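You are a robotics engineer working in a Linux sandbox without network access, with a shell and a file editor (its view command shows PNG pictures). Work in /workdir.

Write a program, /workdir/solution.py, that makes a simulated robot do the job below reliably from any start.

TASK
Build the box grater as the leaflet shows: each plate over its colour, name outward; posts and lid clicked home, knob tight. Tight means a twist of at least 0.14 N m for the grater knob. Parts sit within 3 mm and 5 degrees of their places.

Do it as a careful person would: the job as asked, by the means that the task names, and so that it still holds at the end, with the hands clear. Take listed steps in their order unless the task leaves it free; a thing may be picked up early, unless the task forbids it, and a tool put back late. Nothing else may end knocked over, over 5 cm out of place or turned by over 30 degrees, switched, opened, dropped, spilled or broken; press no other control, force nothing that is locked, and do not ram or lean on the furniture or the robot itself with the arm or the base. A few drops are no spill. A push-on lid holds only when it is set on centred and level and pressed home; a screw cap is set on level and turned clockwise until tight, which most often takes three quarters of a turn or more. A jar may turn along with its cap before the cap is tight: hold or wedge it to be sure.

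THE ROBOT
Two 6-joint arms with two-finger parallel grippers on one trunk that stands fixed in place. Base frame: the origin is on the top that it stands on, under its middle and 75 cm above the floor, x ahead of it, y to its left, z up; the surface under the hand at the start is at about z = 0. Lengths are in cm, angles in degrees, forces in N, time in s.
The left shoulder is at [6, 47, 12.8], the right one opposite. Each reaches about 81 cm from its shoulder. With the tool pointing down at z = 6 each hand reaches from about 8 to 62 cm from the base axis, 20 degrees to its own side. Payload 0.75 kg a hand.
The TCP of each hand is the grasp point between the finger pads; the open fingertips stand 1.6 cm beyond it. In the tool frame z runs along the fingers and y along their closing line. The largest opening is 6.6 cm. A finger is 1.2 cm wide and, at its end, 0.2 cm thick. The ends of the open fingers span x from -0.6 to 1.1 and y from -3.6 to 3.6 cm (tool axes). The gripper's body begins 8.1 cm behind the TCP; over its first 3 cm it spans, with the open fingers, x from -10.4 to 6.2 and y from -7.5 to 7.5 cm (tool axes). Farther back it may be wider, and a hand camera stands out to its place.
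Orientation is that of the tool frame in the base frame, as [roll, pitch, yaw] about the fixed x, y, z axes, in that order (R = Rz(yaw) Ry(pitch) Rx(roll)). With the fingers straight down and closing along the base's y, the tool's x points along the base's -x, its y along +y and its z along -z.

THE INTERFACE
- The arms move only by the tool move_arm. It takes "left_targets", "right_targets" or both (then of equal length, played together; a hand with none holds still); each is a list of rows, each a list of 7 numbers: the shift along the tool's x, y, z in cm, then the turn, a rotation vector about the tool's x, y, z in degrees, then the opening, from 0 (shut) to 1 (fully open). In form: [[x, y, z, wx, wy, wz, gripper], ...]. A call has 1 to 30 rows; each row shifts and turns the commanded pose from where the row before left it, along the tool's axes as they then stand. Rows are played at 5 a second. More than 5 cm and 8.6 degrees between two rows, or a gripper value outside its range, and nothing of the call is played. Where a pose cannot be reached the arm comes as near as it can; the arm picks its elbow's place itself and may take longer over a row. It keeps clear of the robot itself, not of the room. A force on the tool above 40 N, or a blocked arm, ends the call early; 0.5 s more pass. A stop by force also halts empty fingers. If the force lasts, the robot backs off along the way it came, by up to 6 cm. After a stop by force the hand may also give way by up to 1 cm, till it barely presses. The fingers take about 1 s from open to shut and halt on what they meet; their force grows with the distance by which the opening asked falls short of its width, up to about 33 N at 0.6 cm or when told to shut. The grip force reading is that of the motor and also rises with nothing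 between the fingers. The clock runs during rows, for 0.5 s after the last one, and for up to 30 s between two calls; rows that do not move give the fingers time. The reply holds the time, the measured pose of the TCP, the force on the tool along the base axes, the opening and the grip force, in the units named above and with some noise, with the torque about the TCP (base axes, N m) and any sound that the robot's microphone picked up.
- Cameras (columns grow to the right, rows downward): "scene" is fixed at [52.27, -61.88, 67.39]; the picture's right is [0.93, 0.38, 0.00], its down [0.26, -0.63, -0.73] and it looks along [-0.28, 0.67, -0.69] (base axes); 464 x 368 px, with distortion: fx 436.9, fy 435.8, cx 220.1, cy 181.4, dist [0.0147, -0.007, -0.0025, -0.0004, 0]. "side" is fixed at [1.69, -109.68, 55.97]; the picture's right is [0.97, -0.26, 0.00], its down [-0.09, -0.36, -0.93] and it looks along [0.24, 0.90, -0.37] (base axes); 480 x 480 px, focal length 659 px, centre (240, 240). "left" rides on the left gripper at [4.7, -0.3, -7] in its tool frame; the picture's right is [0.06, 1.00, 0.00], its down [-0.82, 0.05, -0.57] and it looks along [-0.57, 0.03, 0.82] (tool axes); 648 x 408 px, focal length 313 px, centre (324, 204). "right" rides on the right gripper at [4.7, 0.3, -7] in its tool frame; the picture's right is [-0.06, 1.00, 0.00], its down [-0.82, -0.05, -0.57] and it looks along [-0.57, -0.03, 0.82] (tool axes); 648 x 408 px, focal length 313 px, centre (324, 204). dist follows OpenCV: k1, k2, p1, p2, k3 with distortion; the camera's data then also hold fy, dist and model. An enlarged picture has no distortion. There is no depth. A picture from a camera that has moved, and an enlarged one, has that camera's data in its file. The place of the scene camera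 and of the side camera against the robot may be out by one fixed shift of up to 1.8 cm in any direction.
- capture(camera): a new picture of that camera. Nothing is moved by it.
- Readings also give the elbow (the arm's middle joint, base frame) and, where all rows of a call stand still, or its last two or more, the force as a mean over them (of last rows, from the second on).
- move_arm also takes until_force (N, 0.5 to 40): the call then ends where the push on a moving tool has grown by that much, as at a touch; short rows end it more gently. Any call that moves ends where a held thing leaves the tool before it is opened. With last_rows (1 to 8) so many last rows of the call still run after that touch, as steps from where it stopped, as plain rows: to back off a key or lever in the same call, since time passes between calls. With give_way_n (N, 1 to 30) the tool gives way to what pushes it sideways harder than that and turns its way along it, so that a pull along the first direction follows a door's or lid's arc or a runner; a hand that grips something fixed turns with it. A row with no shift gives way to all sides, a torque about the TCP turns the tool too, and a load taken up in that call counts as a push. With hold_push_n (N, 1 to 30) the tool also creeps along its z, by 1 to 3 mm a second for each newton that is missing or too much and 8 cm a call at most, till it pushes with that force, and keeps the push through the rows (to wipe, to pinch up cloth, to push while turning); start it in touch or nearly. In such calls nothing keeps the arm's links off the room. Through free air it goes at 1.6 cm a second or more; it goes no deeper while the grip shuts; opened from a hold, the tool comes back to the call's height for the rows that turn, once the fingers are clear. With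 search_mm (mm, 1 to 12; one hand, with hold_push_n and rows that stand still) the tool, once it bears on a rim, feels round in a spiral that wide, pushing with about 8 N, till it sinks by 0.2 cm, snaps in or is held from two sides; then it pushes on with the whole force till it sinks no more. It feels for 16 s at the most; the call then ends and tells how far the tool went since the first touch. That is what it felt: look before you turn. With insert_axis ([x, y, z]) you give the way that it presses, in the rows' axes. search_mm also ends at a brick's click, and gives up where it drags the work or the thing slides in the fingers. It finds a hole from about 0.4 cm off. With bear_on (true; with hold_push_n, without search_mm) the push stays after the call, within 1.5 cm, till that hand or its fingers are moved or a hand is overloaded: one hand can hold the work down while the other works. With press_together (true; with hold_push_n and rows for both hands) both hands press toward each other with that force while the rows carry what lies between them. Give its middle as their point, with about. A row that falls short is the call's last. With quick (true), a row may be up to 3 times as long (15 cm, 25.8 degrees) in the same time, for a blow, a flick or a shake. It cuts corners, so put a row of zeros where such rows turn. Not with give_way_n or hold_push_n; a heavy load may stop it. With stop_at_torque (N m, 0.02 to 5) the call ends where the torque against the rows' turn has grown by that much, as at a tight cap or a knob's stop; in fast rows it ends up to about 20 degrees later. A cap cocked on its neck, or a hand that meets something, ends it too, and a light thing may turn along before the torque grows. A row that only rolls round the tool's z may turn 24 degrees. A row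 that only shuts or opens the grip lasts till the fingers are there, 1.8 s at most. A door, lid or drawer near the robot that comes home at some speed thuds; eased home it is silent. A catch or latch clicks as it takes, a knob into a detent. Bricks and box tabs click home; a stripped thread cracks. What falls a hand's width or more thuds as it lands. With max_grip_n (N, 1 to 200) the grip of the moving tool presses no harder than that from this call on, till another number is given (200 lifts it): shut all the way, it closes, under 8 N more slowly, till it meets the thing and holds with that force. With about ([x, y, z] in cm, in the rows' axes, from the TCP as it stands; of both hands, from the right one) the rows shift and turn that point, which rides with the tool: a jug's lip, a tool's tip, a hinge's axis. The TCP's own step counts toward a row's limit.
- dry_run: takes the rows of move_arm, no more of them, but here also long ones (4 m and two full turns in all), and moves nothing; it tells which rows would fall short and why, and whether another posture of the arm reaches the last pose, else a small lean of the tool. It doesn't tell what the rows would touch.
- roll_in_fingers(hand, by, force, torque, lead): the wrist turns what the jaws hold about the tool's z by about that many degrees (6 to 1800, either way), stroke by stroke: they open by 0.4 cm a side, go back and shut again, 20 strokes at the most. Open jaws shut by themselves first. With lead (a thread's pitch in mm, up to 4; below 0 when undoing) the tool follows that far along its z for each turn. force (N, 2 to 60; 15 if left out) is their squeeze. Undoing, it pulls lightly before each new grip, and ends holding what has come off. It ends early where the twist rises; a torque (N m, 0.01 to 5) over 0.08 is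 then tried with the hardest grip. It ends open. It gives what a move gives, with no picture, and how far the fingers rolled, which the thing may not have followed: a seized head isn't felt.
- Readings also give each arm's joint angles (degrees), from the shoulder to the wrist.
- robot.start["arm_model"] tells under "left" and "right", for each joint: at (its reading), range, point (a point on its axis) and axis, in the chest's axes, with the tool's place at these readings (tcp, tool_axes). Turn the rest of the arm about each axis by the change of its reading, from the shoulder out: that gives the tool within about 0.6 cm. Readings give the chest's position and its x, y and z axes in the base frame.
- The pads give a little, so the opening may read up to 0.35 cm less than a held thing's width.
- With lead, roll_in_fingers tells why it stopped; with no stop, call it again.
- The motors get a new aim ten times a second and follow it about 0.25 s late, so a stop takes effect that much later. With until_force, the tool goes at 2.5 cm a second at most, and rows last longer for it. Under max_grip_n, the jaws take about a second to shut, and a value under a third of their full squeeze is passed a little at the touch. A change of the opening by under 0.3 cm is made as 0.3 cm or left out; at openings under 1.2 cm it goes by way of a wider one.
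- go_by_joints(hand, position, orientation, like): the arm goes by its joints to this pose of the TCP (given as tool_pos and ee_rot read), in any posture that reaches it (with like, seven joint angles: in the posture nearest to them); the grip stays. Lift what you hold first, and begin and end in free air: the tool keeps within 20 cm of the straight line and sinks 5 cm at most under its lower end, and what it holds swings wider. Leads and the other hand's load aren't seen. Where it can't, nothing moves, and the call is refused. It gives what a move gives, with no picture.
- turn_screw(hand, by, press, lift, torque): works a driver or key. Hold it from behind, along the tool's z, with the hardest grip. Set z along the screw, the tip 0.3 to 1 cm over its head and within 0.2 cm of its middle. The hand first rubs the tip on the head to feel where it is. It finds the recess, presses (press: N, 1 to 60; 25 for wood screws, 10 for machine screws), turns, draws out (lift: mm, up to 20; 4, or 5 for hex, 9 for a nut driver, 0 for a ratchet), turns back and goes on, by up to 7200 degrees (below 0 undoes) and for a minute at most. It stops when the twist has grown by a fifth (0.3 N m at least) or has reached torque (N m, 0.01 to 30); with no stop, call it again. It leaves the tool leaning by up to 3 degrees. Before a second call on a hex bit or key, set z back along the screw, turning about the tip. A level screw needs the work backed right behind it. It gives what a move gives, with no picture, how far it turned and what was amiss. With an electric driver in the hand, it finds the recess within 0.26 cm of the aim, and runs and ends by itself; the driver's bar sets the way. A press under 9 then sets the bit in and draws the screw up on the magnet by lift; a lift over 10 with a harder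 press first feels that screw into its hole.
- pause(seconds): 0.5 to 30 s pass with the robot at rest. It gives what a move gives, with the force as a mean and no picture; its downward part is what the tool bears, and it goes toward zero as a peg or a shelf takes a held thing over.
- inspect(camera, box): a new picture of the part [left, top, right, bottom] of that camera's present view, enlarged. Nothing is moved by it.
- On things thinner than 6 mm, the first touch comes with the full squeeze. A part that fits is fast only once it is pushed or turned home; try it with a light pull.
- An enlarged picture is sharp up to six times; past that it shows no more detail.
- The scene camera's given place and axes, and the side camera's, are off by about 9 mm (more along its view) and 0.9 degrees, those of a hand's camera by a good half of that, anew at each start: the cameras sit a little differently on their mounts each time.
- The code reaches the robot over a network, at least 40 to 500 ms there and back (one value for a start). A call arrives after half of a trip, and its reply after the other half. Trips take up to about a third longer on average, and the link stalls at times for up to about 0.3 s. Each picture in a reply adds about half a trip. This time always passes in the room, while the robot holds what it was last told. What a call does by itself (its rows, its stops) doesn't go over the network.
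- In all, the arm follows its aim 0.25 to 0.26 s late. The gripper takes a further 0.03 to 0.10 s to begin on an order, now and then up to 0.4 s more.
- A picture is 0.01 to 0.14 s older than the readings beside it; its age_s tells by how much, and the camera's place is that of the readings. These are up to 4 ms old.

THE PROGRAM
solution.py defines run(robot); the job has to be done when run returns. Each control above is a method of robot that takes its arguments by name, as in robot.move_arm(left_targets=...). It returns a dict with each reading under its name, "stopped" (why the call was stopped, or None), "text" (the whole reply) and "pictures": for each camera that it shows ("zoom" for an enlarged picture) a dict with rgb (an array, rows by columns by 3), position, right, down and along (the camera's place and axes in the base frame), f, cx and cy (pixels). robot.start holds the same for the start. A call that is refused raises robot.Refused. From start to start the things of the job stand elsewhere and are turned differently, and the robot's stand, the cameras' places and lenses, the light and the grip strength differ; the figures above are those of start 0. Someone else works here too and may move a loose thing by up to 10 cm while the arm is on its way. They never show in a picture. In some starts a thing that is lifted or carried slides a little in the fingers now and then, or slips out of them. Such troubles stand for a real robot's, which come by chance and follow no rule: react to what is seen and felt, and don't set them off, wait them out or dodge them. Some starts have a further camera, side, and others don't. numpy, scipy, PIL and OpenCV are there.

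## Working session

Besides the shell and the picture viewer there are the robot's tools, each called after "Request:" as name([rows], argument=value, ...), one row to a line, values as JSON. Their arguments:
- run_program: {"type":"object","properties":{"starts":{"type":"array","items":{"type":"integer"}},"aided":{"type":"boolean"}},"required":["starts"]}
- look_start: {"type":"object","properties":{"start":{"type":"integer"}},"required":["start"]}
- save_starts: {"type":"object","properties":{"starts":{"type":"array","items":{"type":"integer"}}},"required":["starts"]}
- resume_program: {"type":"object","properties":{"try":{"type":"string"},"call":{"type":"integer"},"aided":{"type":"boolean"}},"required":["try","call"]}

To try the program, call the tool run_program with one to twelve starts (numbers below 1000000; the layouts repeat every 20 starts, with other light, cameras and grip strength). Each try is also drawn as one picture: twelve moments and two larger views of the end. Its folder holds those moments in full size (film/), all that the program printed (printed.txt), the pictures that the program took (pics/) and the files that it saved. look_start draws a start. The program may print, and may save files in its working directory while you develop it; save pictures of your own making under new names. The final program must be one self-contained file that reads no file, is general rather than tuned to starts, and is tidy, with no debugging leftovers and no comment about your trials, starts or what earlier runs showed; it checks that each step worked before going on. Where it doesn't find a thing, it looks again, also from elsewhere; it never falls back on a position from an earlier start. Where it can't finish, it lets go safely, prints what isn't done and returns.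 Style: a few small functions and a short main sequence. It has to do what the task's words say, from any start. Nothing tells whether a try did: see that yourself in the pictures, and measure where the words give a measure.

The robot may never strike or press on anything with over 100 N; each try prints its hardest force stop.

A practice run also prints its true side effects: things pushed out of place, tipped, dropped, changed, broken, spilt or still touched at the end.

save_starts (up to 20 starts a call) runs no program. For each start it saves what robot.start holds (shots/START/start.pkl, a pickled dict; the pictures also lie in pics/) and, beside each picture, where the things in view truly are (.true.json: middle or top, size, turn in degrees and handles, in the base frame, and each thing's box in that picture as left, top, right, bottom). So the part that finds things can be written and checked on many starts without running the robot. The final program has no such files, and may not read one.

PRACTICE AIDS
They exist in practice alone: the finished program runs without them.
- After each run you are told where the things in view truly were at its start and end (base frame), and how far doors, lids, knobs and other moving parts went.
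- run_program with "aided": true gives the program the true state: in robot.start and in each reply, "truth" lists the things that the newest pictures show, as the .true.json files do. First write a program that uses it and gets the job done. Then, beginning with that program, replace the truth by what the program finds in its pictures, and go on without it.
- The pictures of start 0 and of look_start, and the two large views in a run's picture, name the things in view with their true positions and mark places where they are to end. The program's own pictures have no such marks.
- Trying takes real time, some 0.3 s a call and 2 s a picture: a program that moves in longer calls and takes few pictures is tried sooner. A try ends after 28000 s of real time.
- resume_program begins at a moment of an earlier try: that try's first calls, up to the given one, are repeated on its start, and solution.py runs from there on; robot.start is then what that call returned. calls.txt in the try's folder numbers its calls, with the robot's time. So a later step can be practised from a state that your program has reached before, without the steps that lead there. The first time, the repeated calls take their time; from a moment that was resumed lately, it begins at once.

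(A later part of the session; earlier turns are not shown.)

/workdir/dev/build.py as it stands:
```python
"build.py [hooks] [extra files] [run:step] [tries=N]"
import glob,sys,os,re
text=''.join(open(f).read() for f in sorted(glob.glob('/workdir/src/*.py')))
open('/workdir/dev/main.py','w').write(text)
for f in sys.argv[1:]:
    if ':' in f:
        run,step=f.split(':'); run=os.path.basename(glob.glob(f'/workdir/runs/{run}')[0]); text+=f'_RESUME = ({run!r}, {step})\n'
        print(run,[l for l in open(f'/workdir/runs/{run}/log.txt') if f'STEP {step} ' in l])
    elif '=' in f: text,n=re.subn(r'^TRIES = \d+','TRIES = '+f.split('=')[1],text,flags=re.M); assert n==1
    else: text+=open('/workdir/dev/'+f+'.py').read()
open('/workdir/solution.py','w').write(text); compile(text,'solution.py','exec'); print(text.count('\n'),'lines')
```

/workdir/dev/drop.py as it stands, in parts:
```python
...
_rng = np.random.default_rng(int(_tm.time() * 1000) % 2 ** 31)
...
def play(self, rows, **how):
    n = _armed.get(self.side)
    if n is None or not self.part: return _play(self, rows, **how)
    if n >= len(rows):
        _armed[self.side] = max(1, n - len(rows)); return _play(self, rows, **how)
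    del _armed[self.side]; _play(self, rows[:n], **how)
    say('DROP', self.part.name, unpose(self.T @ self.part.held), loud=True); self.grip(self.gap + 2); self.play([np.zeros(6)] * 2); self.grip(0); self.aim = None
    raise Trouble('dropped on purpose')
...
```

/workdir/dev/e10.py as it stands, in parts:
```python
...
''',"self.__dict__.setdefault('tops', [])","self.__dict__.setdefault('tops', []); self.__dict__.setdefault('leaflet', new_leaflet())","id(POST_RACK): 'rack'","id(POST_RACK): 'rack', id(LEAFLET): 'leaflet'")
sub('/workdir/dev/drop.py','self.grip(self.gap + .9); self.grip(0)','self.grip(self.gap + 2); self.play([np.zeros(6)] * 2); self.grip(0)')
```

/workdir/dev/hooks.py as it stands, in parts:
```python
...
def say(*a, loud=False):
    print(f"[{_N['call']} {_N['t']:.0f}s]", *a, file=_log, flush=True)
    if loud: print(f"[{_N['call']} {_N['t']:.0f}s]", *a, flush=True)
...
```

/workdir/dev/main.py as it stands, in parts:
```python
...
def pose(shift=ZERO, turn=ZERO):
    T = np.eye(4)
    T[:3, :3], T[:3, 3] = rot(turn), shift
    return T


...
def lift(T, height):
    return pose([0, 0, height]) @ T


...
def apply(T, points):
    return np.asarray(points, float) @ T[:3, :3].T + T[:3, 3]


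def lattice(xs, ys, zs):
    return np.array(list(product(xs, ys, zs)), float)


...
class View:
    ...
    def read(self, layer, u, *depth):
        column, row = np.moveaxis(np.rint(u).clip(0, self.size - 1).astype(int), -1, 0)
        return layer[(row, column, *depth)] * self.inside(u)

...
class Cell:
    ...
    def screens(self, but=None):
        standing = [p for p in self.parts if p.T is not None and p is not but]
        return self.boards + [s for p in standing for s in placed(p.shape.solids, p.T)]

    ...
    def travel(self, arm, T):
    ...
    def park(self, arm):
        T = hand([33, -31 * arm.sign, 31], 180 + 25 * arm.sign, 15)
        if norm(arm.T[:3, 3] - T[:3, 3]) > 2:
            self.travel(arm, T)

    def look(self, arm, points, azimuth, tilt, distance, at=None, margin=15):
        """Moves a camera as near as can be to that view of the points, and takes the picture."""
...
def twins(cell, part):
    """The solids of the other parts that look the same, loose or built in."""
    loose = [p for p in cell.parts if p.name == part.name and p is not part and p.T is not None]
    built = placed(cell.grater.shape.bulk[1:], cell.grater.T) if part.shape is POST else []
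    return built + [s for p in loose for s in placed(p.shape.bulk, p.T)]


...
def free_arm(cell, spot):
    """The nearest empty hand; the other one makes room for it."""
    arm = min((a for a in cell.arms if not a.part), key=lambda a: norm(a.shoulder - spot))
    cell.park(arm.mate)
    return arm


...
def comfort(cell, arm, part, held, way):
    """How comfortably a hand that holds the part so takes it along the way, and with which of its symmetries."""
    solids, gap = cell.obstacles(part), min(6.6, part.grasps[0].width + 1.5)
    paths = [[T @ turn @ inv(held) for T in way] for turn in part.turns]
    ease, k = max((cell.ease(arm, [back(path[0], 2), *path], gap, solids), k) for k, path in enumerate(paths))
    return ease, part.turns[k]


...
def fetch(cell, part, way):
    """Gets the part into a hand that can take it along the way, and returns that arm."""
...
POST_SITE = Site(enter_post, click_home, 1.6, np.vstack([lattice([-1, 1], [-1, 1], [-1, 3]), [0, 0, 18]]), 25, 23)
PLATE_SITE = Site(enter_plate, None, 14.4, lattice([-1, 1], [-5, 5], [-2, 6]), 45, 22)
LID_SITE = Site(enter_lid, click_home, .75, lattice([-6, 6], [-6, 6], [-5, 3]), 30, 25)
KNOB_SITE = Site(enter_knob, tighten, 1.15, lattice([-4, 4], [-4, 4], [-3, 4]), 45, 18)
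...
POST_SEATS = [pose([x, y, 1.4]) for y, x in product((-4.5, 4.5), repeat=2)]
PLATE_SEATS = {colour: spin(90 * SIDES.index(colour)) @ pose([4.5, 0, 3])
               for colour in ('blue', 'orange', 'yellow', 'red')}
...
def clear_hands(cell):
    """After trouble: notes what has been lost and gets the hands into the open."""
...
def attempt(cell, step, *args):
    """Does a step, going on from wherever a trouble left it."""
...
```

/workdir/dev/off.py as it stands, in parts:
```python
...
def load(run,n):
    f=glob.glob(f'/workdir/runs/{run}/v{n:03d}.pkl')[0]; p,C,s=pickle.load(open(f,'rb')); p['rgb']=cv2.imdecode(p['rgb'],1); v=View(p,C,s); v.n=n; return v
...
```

```bash
cd /workdir; cat dev/hooks.py dev/drop.py dev/stop.py; cd dev; time python3 tum.py
```

```text
# ================================================================ development hooks
import pickle as _pk, time as _tm, sys as _sys
np.set_printoptions(precision=2, suppress=True, linewidth=200)
_log = open('log.txt', 'w'); _N = {'pic': 0, 'call': 0, 'step': 0, 't': 0}
def say(*a, loud=False):
    print(f"[{_N['call']} {_N['t']:.0f}s]", *a, file=_log, flush=True)
    if loud: print(f"[{_N['call']} {_N['t']:.0f}s]", *a, flush=True)
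class _Robot:
    def __init__(s, r): s.r = r; s.start = r.start; s.Refused = r.Refused
    def __getattr__(s, name):
        if name.startswith('__'): raise AttributeError(name)
        def call(**k):
            out = getattr(s.r, name)(**k); _N['call'] += 1; _N['t'] = out.get('time', _N['t'])
            for a in ('left', 'right'): _N[a] = out.get(a + '_gripper_force', _N.get(a))
            x = [l[:260] for l in out['text'].split('\n') if not l.startswith(('left_', 'right_', 'chest', 'time', 'stops so', 'hardest press', 'head pan', 'left joints', 'right joints'))]
            if name in ('move_arm', 'go_by_joints') and (x or out['stopped']): say('   !', x)
            return out
        return call
_NAMES = {id(BASE): 'base', id(POST): 'post', id(PLATE): 'plate', id(LID): 'lid', id(KNOB): 'knob', id(POST_RACK): 'rack', id(LEAFLET): 'leaflet'}
def overlay(v, shape, T, others=()):
    im = np.ascontiguousarray(v.rgb[..., ::-1]); E = visible(shape, v, T, others)
    for a, b in (v.pixel(apply(T, E)) * 16 if len(E) else []):
        cv2.line(im, tuple(a.astype(int)), tuple(b.astype(int)), (255, 0, 255), 1, cv2.LINE_AA, 4)
    return im
_fit, _snap, _find, _attempt, _run, _tap, _push, _take, _rec, _ls = fit, Arm.snap, find, attempt, run, tap, push, take, recover, least_squares
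def snap(self, *a, **k):
    v = _snap(self, *a, **k); _N['pic'] += 1; v.n = _N['pic']
    _pk.dump(({'rgb': cv2.imencode('.png', v.rgb)[1], 'f': v.f, 'cx': v.centre[0] + .5, 'cy': v.centre[1] + .5}, v.C, v.screens), open(f'v{v.n:03d}.pkl', 'wb')); return v
Arm.snap = snap
def fit(shape, views, T, cov, others=(), **k):
    F = _fit(shape, views, T, cov, others, **k); who = _sys._getframe(1).f_code.co_name
    f = _sys._getframe(1)
    while f.f_code.co_name in ('match', 'held_fit', 'trial', '<listcomp>'): f = f.f_back
    who = f.f_code.co_name
    if who != 'find':
        name = _NAMES.get(id(shape), 'grater'); say('  fit', who, name, [v.n for v in views], unpose(inv(T) @ F.T), round(F.share, 2), F.count, 'at', F.T[:3, 3])
        for v in views if who not in ('measure', 'align') else (): cv2.imwrite(f'o{v.n:03d}_{who}_{name}.jpg', overlay(v, shape, F.T, others), [1, 88])
    return F
def find(cell, part, view, spot, *a):
    t = _tm.process_time(); T = _find(cell, part, view, spot, *a)
    say('  find', part.name, view.n, spot, None if T is None else unpose(T), round(_tm.process_time() - t, 1)); return T
def least_squares(*a, **k):
    r = _ls(*a, **k); say('cal', r.x, abs(r.fun[24:]).reshape(-1, 6).max(1)); return r
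def push(arm, steps):
    _push(arm, steps); say('  push', unpose(inv(steps[-1][0]) @ arm.T @ arm.part.held), steps[-1][1][2], 'z', round((arm.T @ arm.part.held)[2, 3], 2))
def take(cell, arm, part, grasp):
    T = part.T @ grasp.T; say(' take', part.name, arm.side, 'z', T[:3, 2], 'x', T[:3, 0]); _take(cell, arm, part, grasp); say('  gap', arm.gap, 'grip', _N.get(arm.side))
_roll = Arm.roll
def roll(self, angle, pace, **how):
    try: _roll(self, angle, pace, **how)
    finally: say('  roll', round(self.q[5]), self.twist, self.T[:3, 3])
Arm.roll = roll
def attempt(cell, step, *args):
    if step is press_again:
        if _RESUME and _N['step'] < _RESUME[1]: return
        return _attempt(cell, step)
    _N['step'] += 1; name = getattr(args[0], 'name', '') if args else ''
    if _RESUME and _N['step'] < _RESUME[1]: return _RESULTS.get(_N['step'])
    say('STEP', _N['step'], step.__name__, name); _save(cell)
    def wrapped(cell, *args):
        robots = [a.robot for a in cell.arms]
        try: return step(cell, *args)
        except Exception as e:
            say('TROUBLE', step.__name__, name, repr(e)[:160], loud=True); raise
    _RESULTS[_N['step']] = _attempt(cell, wrapped, *args); return _RESULTS[_N['step']]
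_RESUME, _RESULTS = None, {}
_mod = _sys.modules['sol'] = type(_sys)('sol')
for _c in (Arm, Cell, Part, Shape, Grasp, Fit): _c.__module__ = 'sol'; setattr(_mod, _c.__name__, _c)
def _save(cell):
    r = cell.left.robot
    for a in cell.arms: a.robot = None
    _pk.dump((cell.__dict__, _RESULTS, dict(_N)), open(f"s{_N['step']:02d}.pkl", 'wb'))
    for a in cell.arms: a.robot = r
_init = Cell.__init__
def _cell(self, robot):
    if not _RESUME: return _init(self, robot)
    self.__dict__, res, n = _pk.load(open(f'/workdir/runs/{_RESUME[0]}/s{_RESUME[1]:02d}.pkl', 'rb')); _RESULTS.update(res); _N.update(n, step=0)
    self.__dict__.setdefault('sounds', set()); self.__dict__.setdefault('tops', []); self.__dict__.setdefault('leaflet', new_leaflet())
    for a in self.arms: a.robot = robot; a.sounds = self.sounds
    for p in self.parts[1:]:
        new = new_plate(p.name.split()[0]) if 'plate' in p.name else new_post() if p.name == 'post' else new_lid() if p.name == 'lid' else new_knob()
        p.__dict__ = dict(new.__dict__, T=p.T, last=p.last, held=p.held)
Cell.__init__ = _cell
_name = name_forward
def name_forward(view, T):
    side = np.sign(apply(inv(T), view.C[:3, 3])[0])
    say('  name', side, [np.median(view.read(view.hsv[1], view.pixel(apply(T, lattice([.6 * side], ys, [11.6, 12, 12.4]))))).round(2) for ys in (np.arange(-2, 2.1, .2), [-2.9, -2.7, 2.7, 2.9])])
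    return _name(view, T)
_hover = hover
def hover(cell, arm, T):
    say('  poke', arm.side, apply(T, FINGERTIP), 'z', T[:3, 2]); _hover(cell, arm, T)
_guide = Arm.guide
def guide(self, steps, tip=ZERO):
    try: _guide(self, steps, tip)
    finally:
        if _sys._getframe(1).f_code.co_name in ('press', 'enter_post', 'tighten', 'shove'): say('  guide', steps[-1][1][2], apply(self.T, tip) - apply(steps[-1][0], tip))
Arm.guide = guide
def recover(cell):
    try: _rec(cell)
    except Exception as e:
        say('TROUBLE in recover', repr(e)[:160], loud=True); raise
_hf = held_fit
def held_fit(cell, arm, views, spread):
    before = arm.part.held
    _pk.dump(([(v.n, v.C) for v in views], arm.T, before, spread, cell.screens(), arm.part.name), open(f'h{views[0].n:03d}.pkl', 'wb'))
    try: _hf(cell, arm, views, spread)
    finally:
        say('  held', unpose(arm.part.held @ inv(before)))
        for v in views: cv2.imwrite(f'o{v.n:03d}_held.jpg', overlay(v, arm.part.shape, arm.T @ arm.part.held, cell.screens()), [1, 88])
def run(robot):
    t = _tm.time()
    try: _run(_Robot(robot))
    finally: say('END real', round(_tm.time() - t), 'cpu', round(_tm.process_time()), loud=True)
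_play, _armed, _left = Arm.play, {}, {}
_rng = np.random.default_rng(int(_tm.time() * 1000) % 2 ** 31)
_rise = rise
def rise(cell, arm):
    part = arm.part
    if _left.setdefault(id(part), int(_rng.random() < _DROPS[part.name.split()[-1]])) > 0:
        _left[id(part)] -= 1; _armed[arm.side] = int(_rng.integers(6, 19))
    _rise(cell, arm)
def play(self, rows, **how):
    n = _armed.get(self.side)
    if n is None or not self.part: return _play(self, rows, **how)
    if n >= len(rows):
        _armed[self.side] = max(1, n - len(rows)); return _play(self, rows, **how)
    del _armed[self.side]; _play(self, rows[:n], **how)
    say('DROP', self.part.name, unpose(self.T @ self.part.held), loud=True); self.grip(self.gap + 2); self.play([np.zeros(6)] * 2); self.grip(0); self.aim = None
    raise Trouble('dropped on purpose')
Arm.play = play
_DROPS = dict(post=.2, plate=.2, lid=.4, knob=.7)
_att2 = attempt
_LAST = [None]
def attempt(cell, step, *args):
    if _RESUME and _N['step'] >= _RESUME[1]: raise SystemExit_()
    return _att2(cell, step, *args)
class SystemExit_(Trouble): pass
059_start87 orange plate (54, 55) 2.0 6.6
    4 [ 24.98 -38.47   4.65] [ 0.04 -1.    0.  ] share 0.95 n 85 guess 2.37 after 3.18 bur 0.00 tint 0.59
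    0 [ 24.99 -38.47   4.65] [ 0.04 -1.    0.  ] share 0.87 n 93 guess 2.72 after 3.22 bur 0.00 tint 0.59
    11 [ 24.99 -38.47   4.65] [ 0.04 -1.    0.  ] share 0.87 n 93 guess 2.24 after 3.22 bur 0.00 tint 0.59
059_start80 yellow plate (66, 67) 2.1 6.5
    3 [ 32.47 -25.02   3.22] [0.36 0.93 0.05] share 0.95 n 96 guess 2.48 after 2.93 bur 0.00 tint 0.62
    11 [ 32.47 -25.02   3.22] [0.36 0.93 0.04] share 0.95 n 85 guess 2.16 after 2.73 bur 0.00 tint 0.62
    5 [ 32.47 -25.01   3.22] [0.36 0.93 0.04] share 0.95 n 87 guess 2.47 after 2.73 bur 0.00 tint 0.62
059_start84 blue plate (49, 50) 2.2 5.6
    6 [ 33.95 -15.83   1.33] [-0.96 -0.27  0.02] share 0.91 n 85 guess 2.20 after 2.58 bur 0.00 tint 0.64
    2 [ 33.97 -15.95   1.75] [ 0.96  0.26 -0.01] share 0.87 n 84 guess 2.36 after 2.55 bur 0.00 tint 0.78
    0 [ 34.04 -15.89   1.57] [-0.96 -0.26  0.04] share 0.87 n 99 guess 2.40 after 2.53 bur 0.00 tint 0.75
059_start77 post (40, 41) 2.0 6.0
    0 [36.47 27.04 13.32] [-0.19  0.56 -0.81] share 0.84 n 141 guess 1.55 after 1.44 bur 0.00 tint 0.47
    3 [38.7  25.43  9.84] [ 0.05 -0.4   0.92] share 0.81 n 144 guess 1.54 after 1.24 bur 0.00 tint 0.50
    5 [36.83 26.6  12.98] [ 0.1  -0.46  0.88] share 0.81 n 154 guess 1.53 after 1.23 bur 0.00 tint 0.47
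059_start86 post (37, 68) 1.9 6.1
    0 [42.92  9.81 11.6 ] [ 0.12 -0.63  0.77] share 0.75 n 148 guess 1.61 after 1.55 bur 0.00 tint 0.47
    4 [41.33 11.84 11.81] [-0.36  0.67 -0.65] share 0.71 n 143 guess 1.56 after 1.43 bur 0.00 tint 0.50
    2 [41.51 11.9  10.7 ] [-0.19  0.74 -0.64] share 0.66 n 147 guess 1.60 after 1.44 bur 0.00 tint 0.50
059_start76 post (39, 40) 2.0 6.2
    1 [48.35  8.58  0.31] [ 0.99  0.13 -0.05] share 0.88 n 153 guess 1.67 after 1.26 bur 0.00 tint 0.50
    0 [49.98  8.78  0.22] [-0.99 -0.13  0.05] share 0.82 n 168 guess 1.67 after 1.21 bur 0.00 tint 0.50
    3 [47.66  9.51  2.2 ] [ 0.99  0.12 -0.07] share 0.79 n 159 guess 1.64 after 1.25 bur 0.00 tint 0.50
real	0m24.766s
user	0m36.334s
sys	0m1.776s
```

```bash
cd /workdir; python3 - <<'E'
import json,glob
f=sorted(glob.glob('shots/0/*/*right*.true.json')+glob.glob('shots/0/*right*.true.json'))[0]; print(f)
d=json.load(open(f))
for t in (d if isinstance(d,list) else d.get('things',d))[:14]: print(t)
E
ls runs/059_start77 | grep -v -E '^(o|v|h|s)[0-9]'; grep -h -A0 -E 'DROP|held thing left' runs/041_start3/log.txt runs/055_start31/log.txt | cut -c1-200; grep -B6 -A3 -m2 'held thing left' runs/055_start31/log.txt | cut -c1-220
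```

```text
shots/0/pics/000_right.true.json
{'name': 'grater base', 'centre': [31.0, -12.0, 1.5], 'size': [13.2, 13.2, 3.0], 'yaw': -90.0, 'tilt': 0, 'foot_top_z': [0.0, 3.0], 'box': [311, 0, 466, 136]}
{'name': 'coarse grating plate', 'centre': [37.2, -29.6, 7.3], 'size': [7.9, 1.2, 13.0], 'yaw': -90.0, 'tilt': 3, 'foot_top_z': [0.8, 13.9], 'box': [128, 134, 253, 191]}
{'name': 'medium grating plate', 'centre': [25.2, -29.6, 7.3], 'size': [7.9, 1.2, 13.0], 'yaw': -90.0, 'tilt': 3, 'foot_top_z': [0.8, 13.9], 'box': [38, 0, 231, 14]}
{'name': 'fine grating plate', 'centre': [43.2, -29.6, 7.3], 'size': [7.9, 1.2, 13.0], 'yaw': -90.0, 'tilt': 3, 'foot_top_z': [0.8, 13.9], 'box': [196, 183, 262, 250]}
{'name': 'zest grating plate', 'centre': [31.2, -29.6, 7.3], 'size': [7.9, 1.2, 13.0], 'yaw': -90.0, 'tilt': 3, 'foot_top_z': [0.8, 13.9], 'box': [87, 75, 243, 118]}
{'name': 'grooved post', 'centre': [43.6, 16.3, 8.8], 'size': [1.8, 1.8, 16.0], 'yaw': -89.0, 'tilt': 0, 'foot_top_z': [0.8, 16.8], 'box': [611, 163, 648, 200]}
{'name': 'grooved post', 'centre': [43.7, 11.3, 8.8], 'size': [1.8, 1.8, 16.0], 'yaw': -89.0, 'tilt': 0, 'foot_top_z': [0.8, 16.8], 'box': [568, 166, 648, 204]}
{'name': 'grooved post', 'centre': [43.8, 6.3, 8.8], 'size': [1.8, 1.8, 16.0], 'yaw': -89.0, 'tilt': 0, 'foot_top_z': [0.8, 16.8], 'box': [529, 168, 556, 178]}
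{'name': 'grooved post', 'centre': [43.9, 1.3, 8.8], 'size': [1.8, 1.8, 16.0], 'yaw': -89.0, 'tilt': 0, 'foot_top_z': [0.8, 16.8]}
{'name': 'grater lid', 'centre': [31.6, 9.8, 3.0], 'size': [11.6, 11.6, 4.3], 'yaw': -3.0, 'tilt': 0, 'foot_top_z': [0.8, 5.1], 'box': [522, 0, 648, 120]}
{'name': 'grater knob', 'centre': [35.6, 26.7, 1.9], 'size': [4.8, 4.8, 3.8], 'yaw': 64.0, 'tilt': 0, 'foot_top_z': [0.0, 3.9]}
{'name': 'grater frame board', 'centre': [35.2, 8.6, 1.4], 'size': [24.0, 26.0, 2.8], 'yaw': -89.0, 'tilt': 0, 'foot_top_z': [0.0, 2.8], 'box': [449, 0, 648, 192]}
{'name': 'grater plate board', 'centre': [34.5, -33.6, 1.4], 'size': [24.0, 26.0, 2.8], 'yaw': -90.0, 'tilt': 0, 'foot_top_z': [0.0, 2.8], 'box': [13, 0, 299, 206]}
{'name': 'grater leaflet', 'centre': [61.0, -13.1, 13.3], 'size': [42.0, 19.3, 26.5], 'yaw': -91.0, 'tilt': 0, 'foot_top_z': [0.0, 26.5], 'box': [184, 221, 540, 408]}
calls.txt
film
film.png
log.txt
pics
printed.txt
solution.py
[274 604s]    ! ['stopped in row 6 (left hand): the held thing left the tool; the commanded pose is now the measured o']
[274 604s] TROUBLE install lid Trouble('stopped in row 6 (left hand): the held thing left the tool; the commanded pose is now the measured one')
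--
[109 266s]    ! ['stopped in row 6 (left hand): the held thing left the tool; the commanded pose is now the measured one']
[109 266s] TROUBLE install post Trouble('stopped in row 6 (left hand): the held thing left the tool; the commanded pose is now the measured one')
--
[133 339s]    ! ['stopped in row 10 (left hand): the held thing left the tool; the commanded pose is now the measured one']
[133 339s] TROUBLE install post Trouble('stopped in row 10 (left hand): the held thing left the tool; the commanded pose is now the measured one')
[98 244s]   guide -29.0 [-0.2   0.39 -1.5 ]
[102 250s]   fit confirm post [33] [ 0.01 -0.19 -0.11 -0.04 -1.26  1.02] 0.96 46 at [ 36.61 -16.    -0.31]
[102 250s] STEP 6 install post
[102 250s]  take post left z [ 0.02 -0.64 -0.77] x [-0.03  0.77 -0.64]
[104 255s]   fit confirm post [34] [-0.07 -0.14 -0.08 -0.33 -0.08 -0.29] 1.0 31 at [45.46  6.8   0.72]
[107 261s]   gap 1.76 grip 27.0
[109 266s]    ! ['stopped in row 6 (left hand): the held thing left the tool; the commanded pose is now the measured one']
[109 266s] TROUBLE install post Trouble('stopped in row 6 (left hand): the held thing left the tool; the commanded pose is now the measured one')
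[114 274s]   find post 35 [38.91  2.5   8.  ] [ 42.65  -2.35   2.39 -69.73  64.57  77.55] 1.7
[116 280s]   find post 36 [38.91  2.5   0.  ] [ 41.73   5.32   2.93 -72.86  62.55  68.5 ] 6.5
[118 290s]   find post 37 [41.26 13.3   3.15] [ 42.47   5.41   0.95 -72.69  67.76  68.5 ] 2.1
```

```bash
cd /workdir; cat > dev/collect.py <<'E'
_DROPS = dict(post=1, plate=1, lid=1, knob=1)
def build(cell):
    attempt(cell, find_base)
    posts, plates, lid, knob = attempt(cell, survey)
    order = [int(k) for k in _rng.permutation(4)]; names = list(PLATE_SEATS)
    steps = [(posts[0], POST_SEATS[order[0]], POST_SITE), (plates[names[order[0]]], PLATE_SEATS[names[order[0]]], PLATE_SITE),
             (posts[int(_rng.integers(1, 4))], POST_SEATS[order[1]], POST_SITE), (plates[names[order[1]]], PLATE_SEATS[names[order[1]]], PLATE_SITE),
             (lid, pose([0, 0, 16.65]), LID_SITE), (knob, pose([0, 0, 19.8]), KNOB_SITE)]
    robot, out = cell.left.robot, []
    def truth(word):
        seen = {}
        for cam in ('scene', 'left', 'right'):
            for t in robot.capture(camera=cam).get('truth', []):
                if word in t['name'] and 'board' not in t['name']: seen[tuple(t['centre'])] = t
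        return list(seen.values())
    words = {'blue plate': 'fine', 'orange plate': 'medium', 'yellow plate': 'zest', 'red plate': 'coarse'}
    for part, seat, site in steps:
        try:
            way = [lift(cell.grater.T @ seat, h) for h in (0, site.depth / 2, site.depth + 3)]
            try:
                arm = fetch(cell, part, way)
                mouth = lift(seat, site.depth) @ comfort(cell, arm, part, part.held, way)[1]
                cell.park(arm.mate); cell.travel(arm, lift(cell.grater.T @ mouth, 3) @ inv(part.held))
                arm.play([np.zeros(6)] * 20)
            except Trouble as e: say('trouble', e)
            clear_hands(cell)
            if part.T is not None or part.last is None or any(a.part for a in cell.arms): say('no drop', loud=True); continue
            rec = dict(name=part.name, last=part.last, others=[(p.name, p.T) for p in cell.parts if p is not part], screens=cell.screens(part), twins=twins(cell, part), views=[])
            def pair(spot):
                arm = free_arm(cell, spot)
                return [cell.look(arm, spot + lattice([-5, 5], [-5, 5], [4]), 180 + swing * arm.sign, 20, 30, part, 300).n for swing in (45, 130)]
            spot = apply(part.last, part.middle) * [1, 1, 0]; rec['views'].append((spot, pair(spot)))
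            arm = free_arm(cell, spot); rec['over'] = cell.look(arm, spot + lattice([-9, 9], [-9, 9], [2]), 180 + 30 * arm.sign, 0, 44, margin=300).n
            ts = truth(words.get(part.name, part.name)); known = [apply(p.T, p.middle) for p in cell.parts if p.T is not None and p.name == part.name] + [np.array(r['truth']['centre']) for r in out if r['name'] == part.name]
            ts = [t for t in ts if all(norm(t['centre'] - k) > 1 for k in known)]
            rec['all'] = ts; rec['truth'] = min(ts, key=lambda t: norm(t['centre'] - spot)); c = np.array(rec['truth']['centre'])
            if norm((c - spot)[:2]) > 5:
                spot = c * [1, 1, 0] + np.r_[_rng.normal(0, 1.5, 2), 0]; rec['views'].append((spot, pair(spot)))
            out.append(rec); _pk.dump(out, open('cases.pkl', 'wb')); say('CASE', part.name, rec['views'], rec['truth'])
        except Exception as e: say('failed', part.name, repr(e)[:200])
E
python3 - <<'E'
import re
s=open('/workdir/dev/collect.py').read()
s=s.replace("say('no drop', loud=True)","say('no drop')")
open('/workdir/dev/collect.py','w').write(s)
d=open('/workdir/dev/drop.py').read()
open('/workdir/dev/drop.py','w').write(d.replace(", loud=True); self.grip", "); self.grip"))
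E
python3 dev/build.py hooks drop collect
```

```text
1576 lines
```

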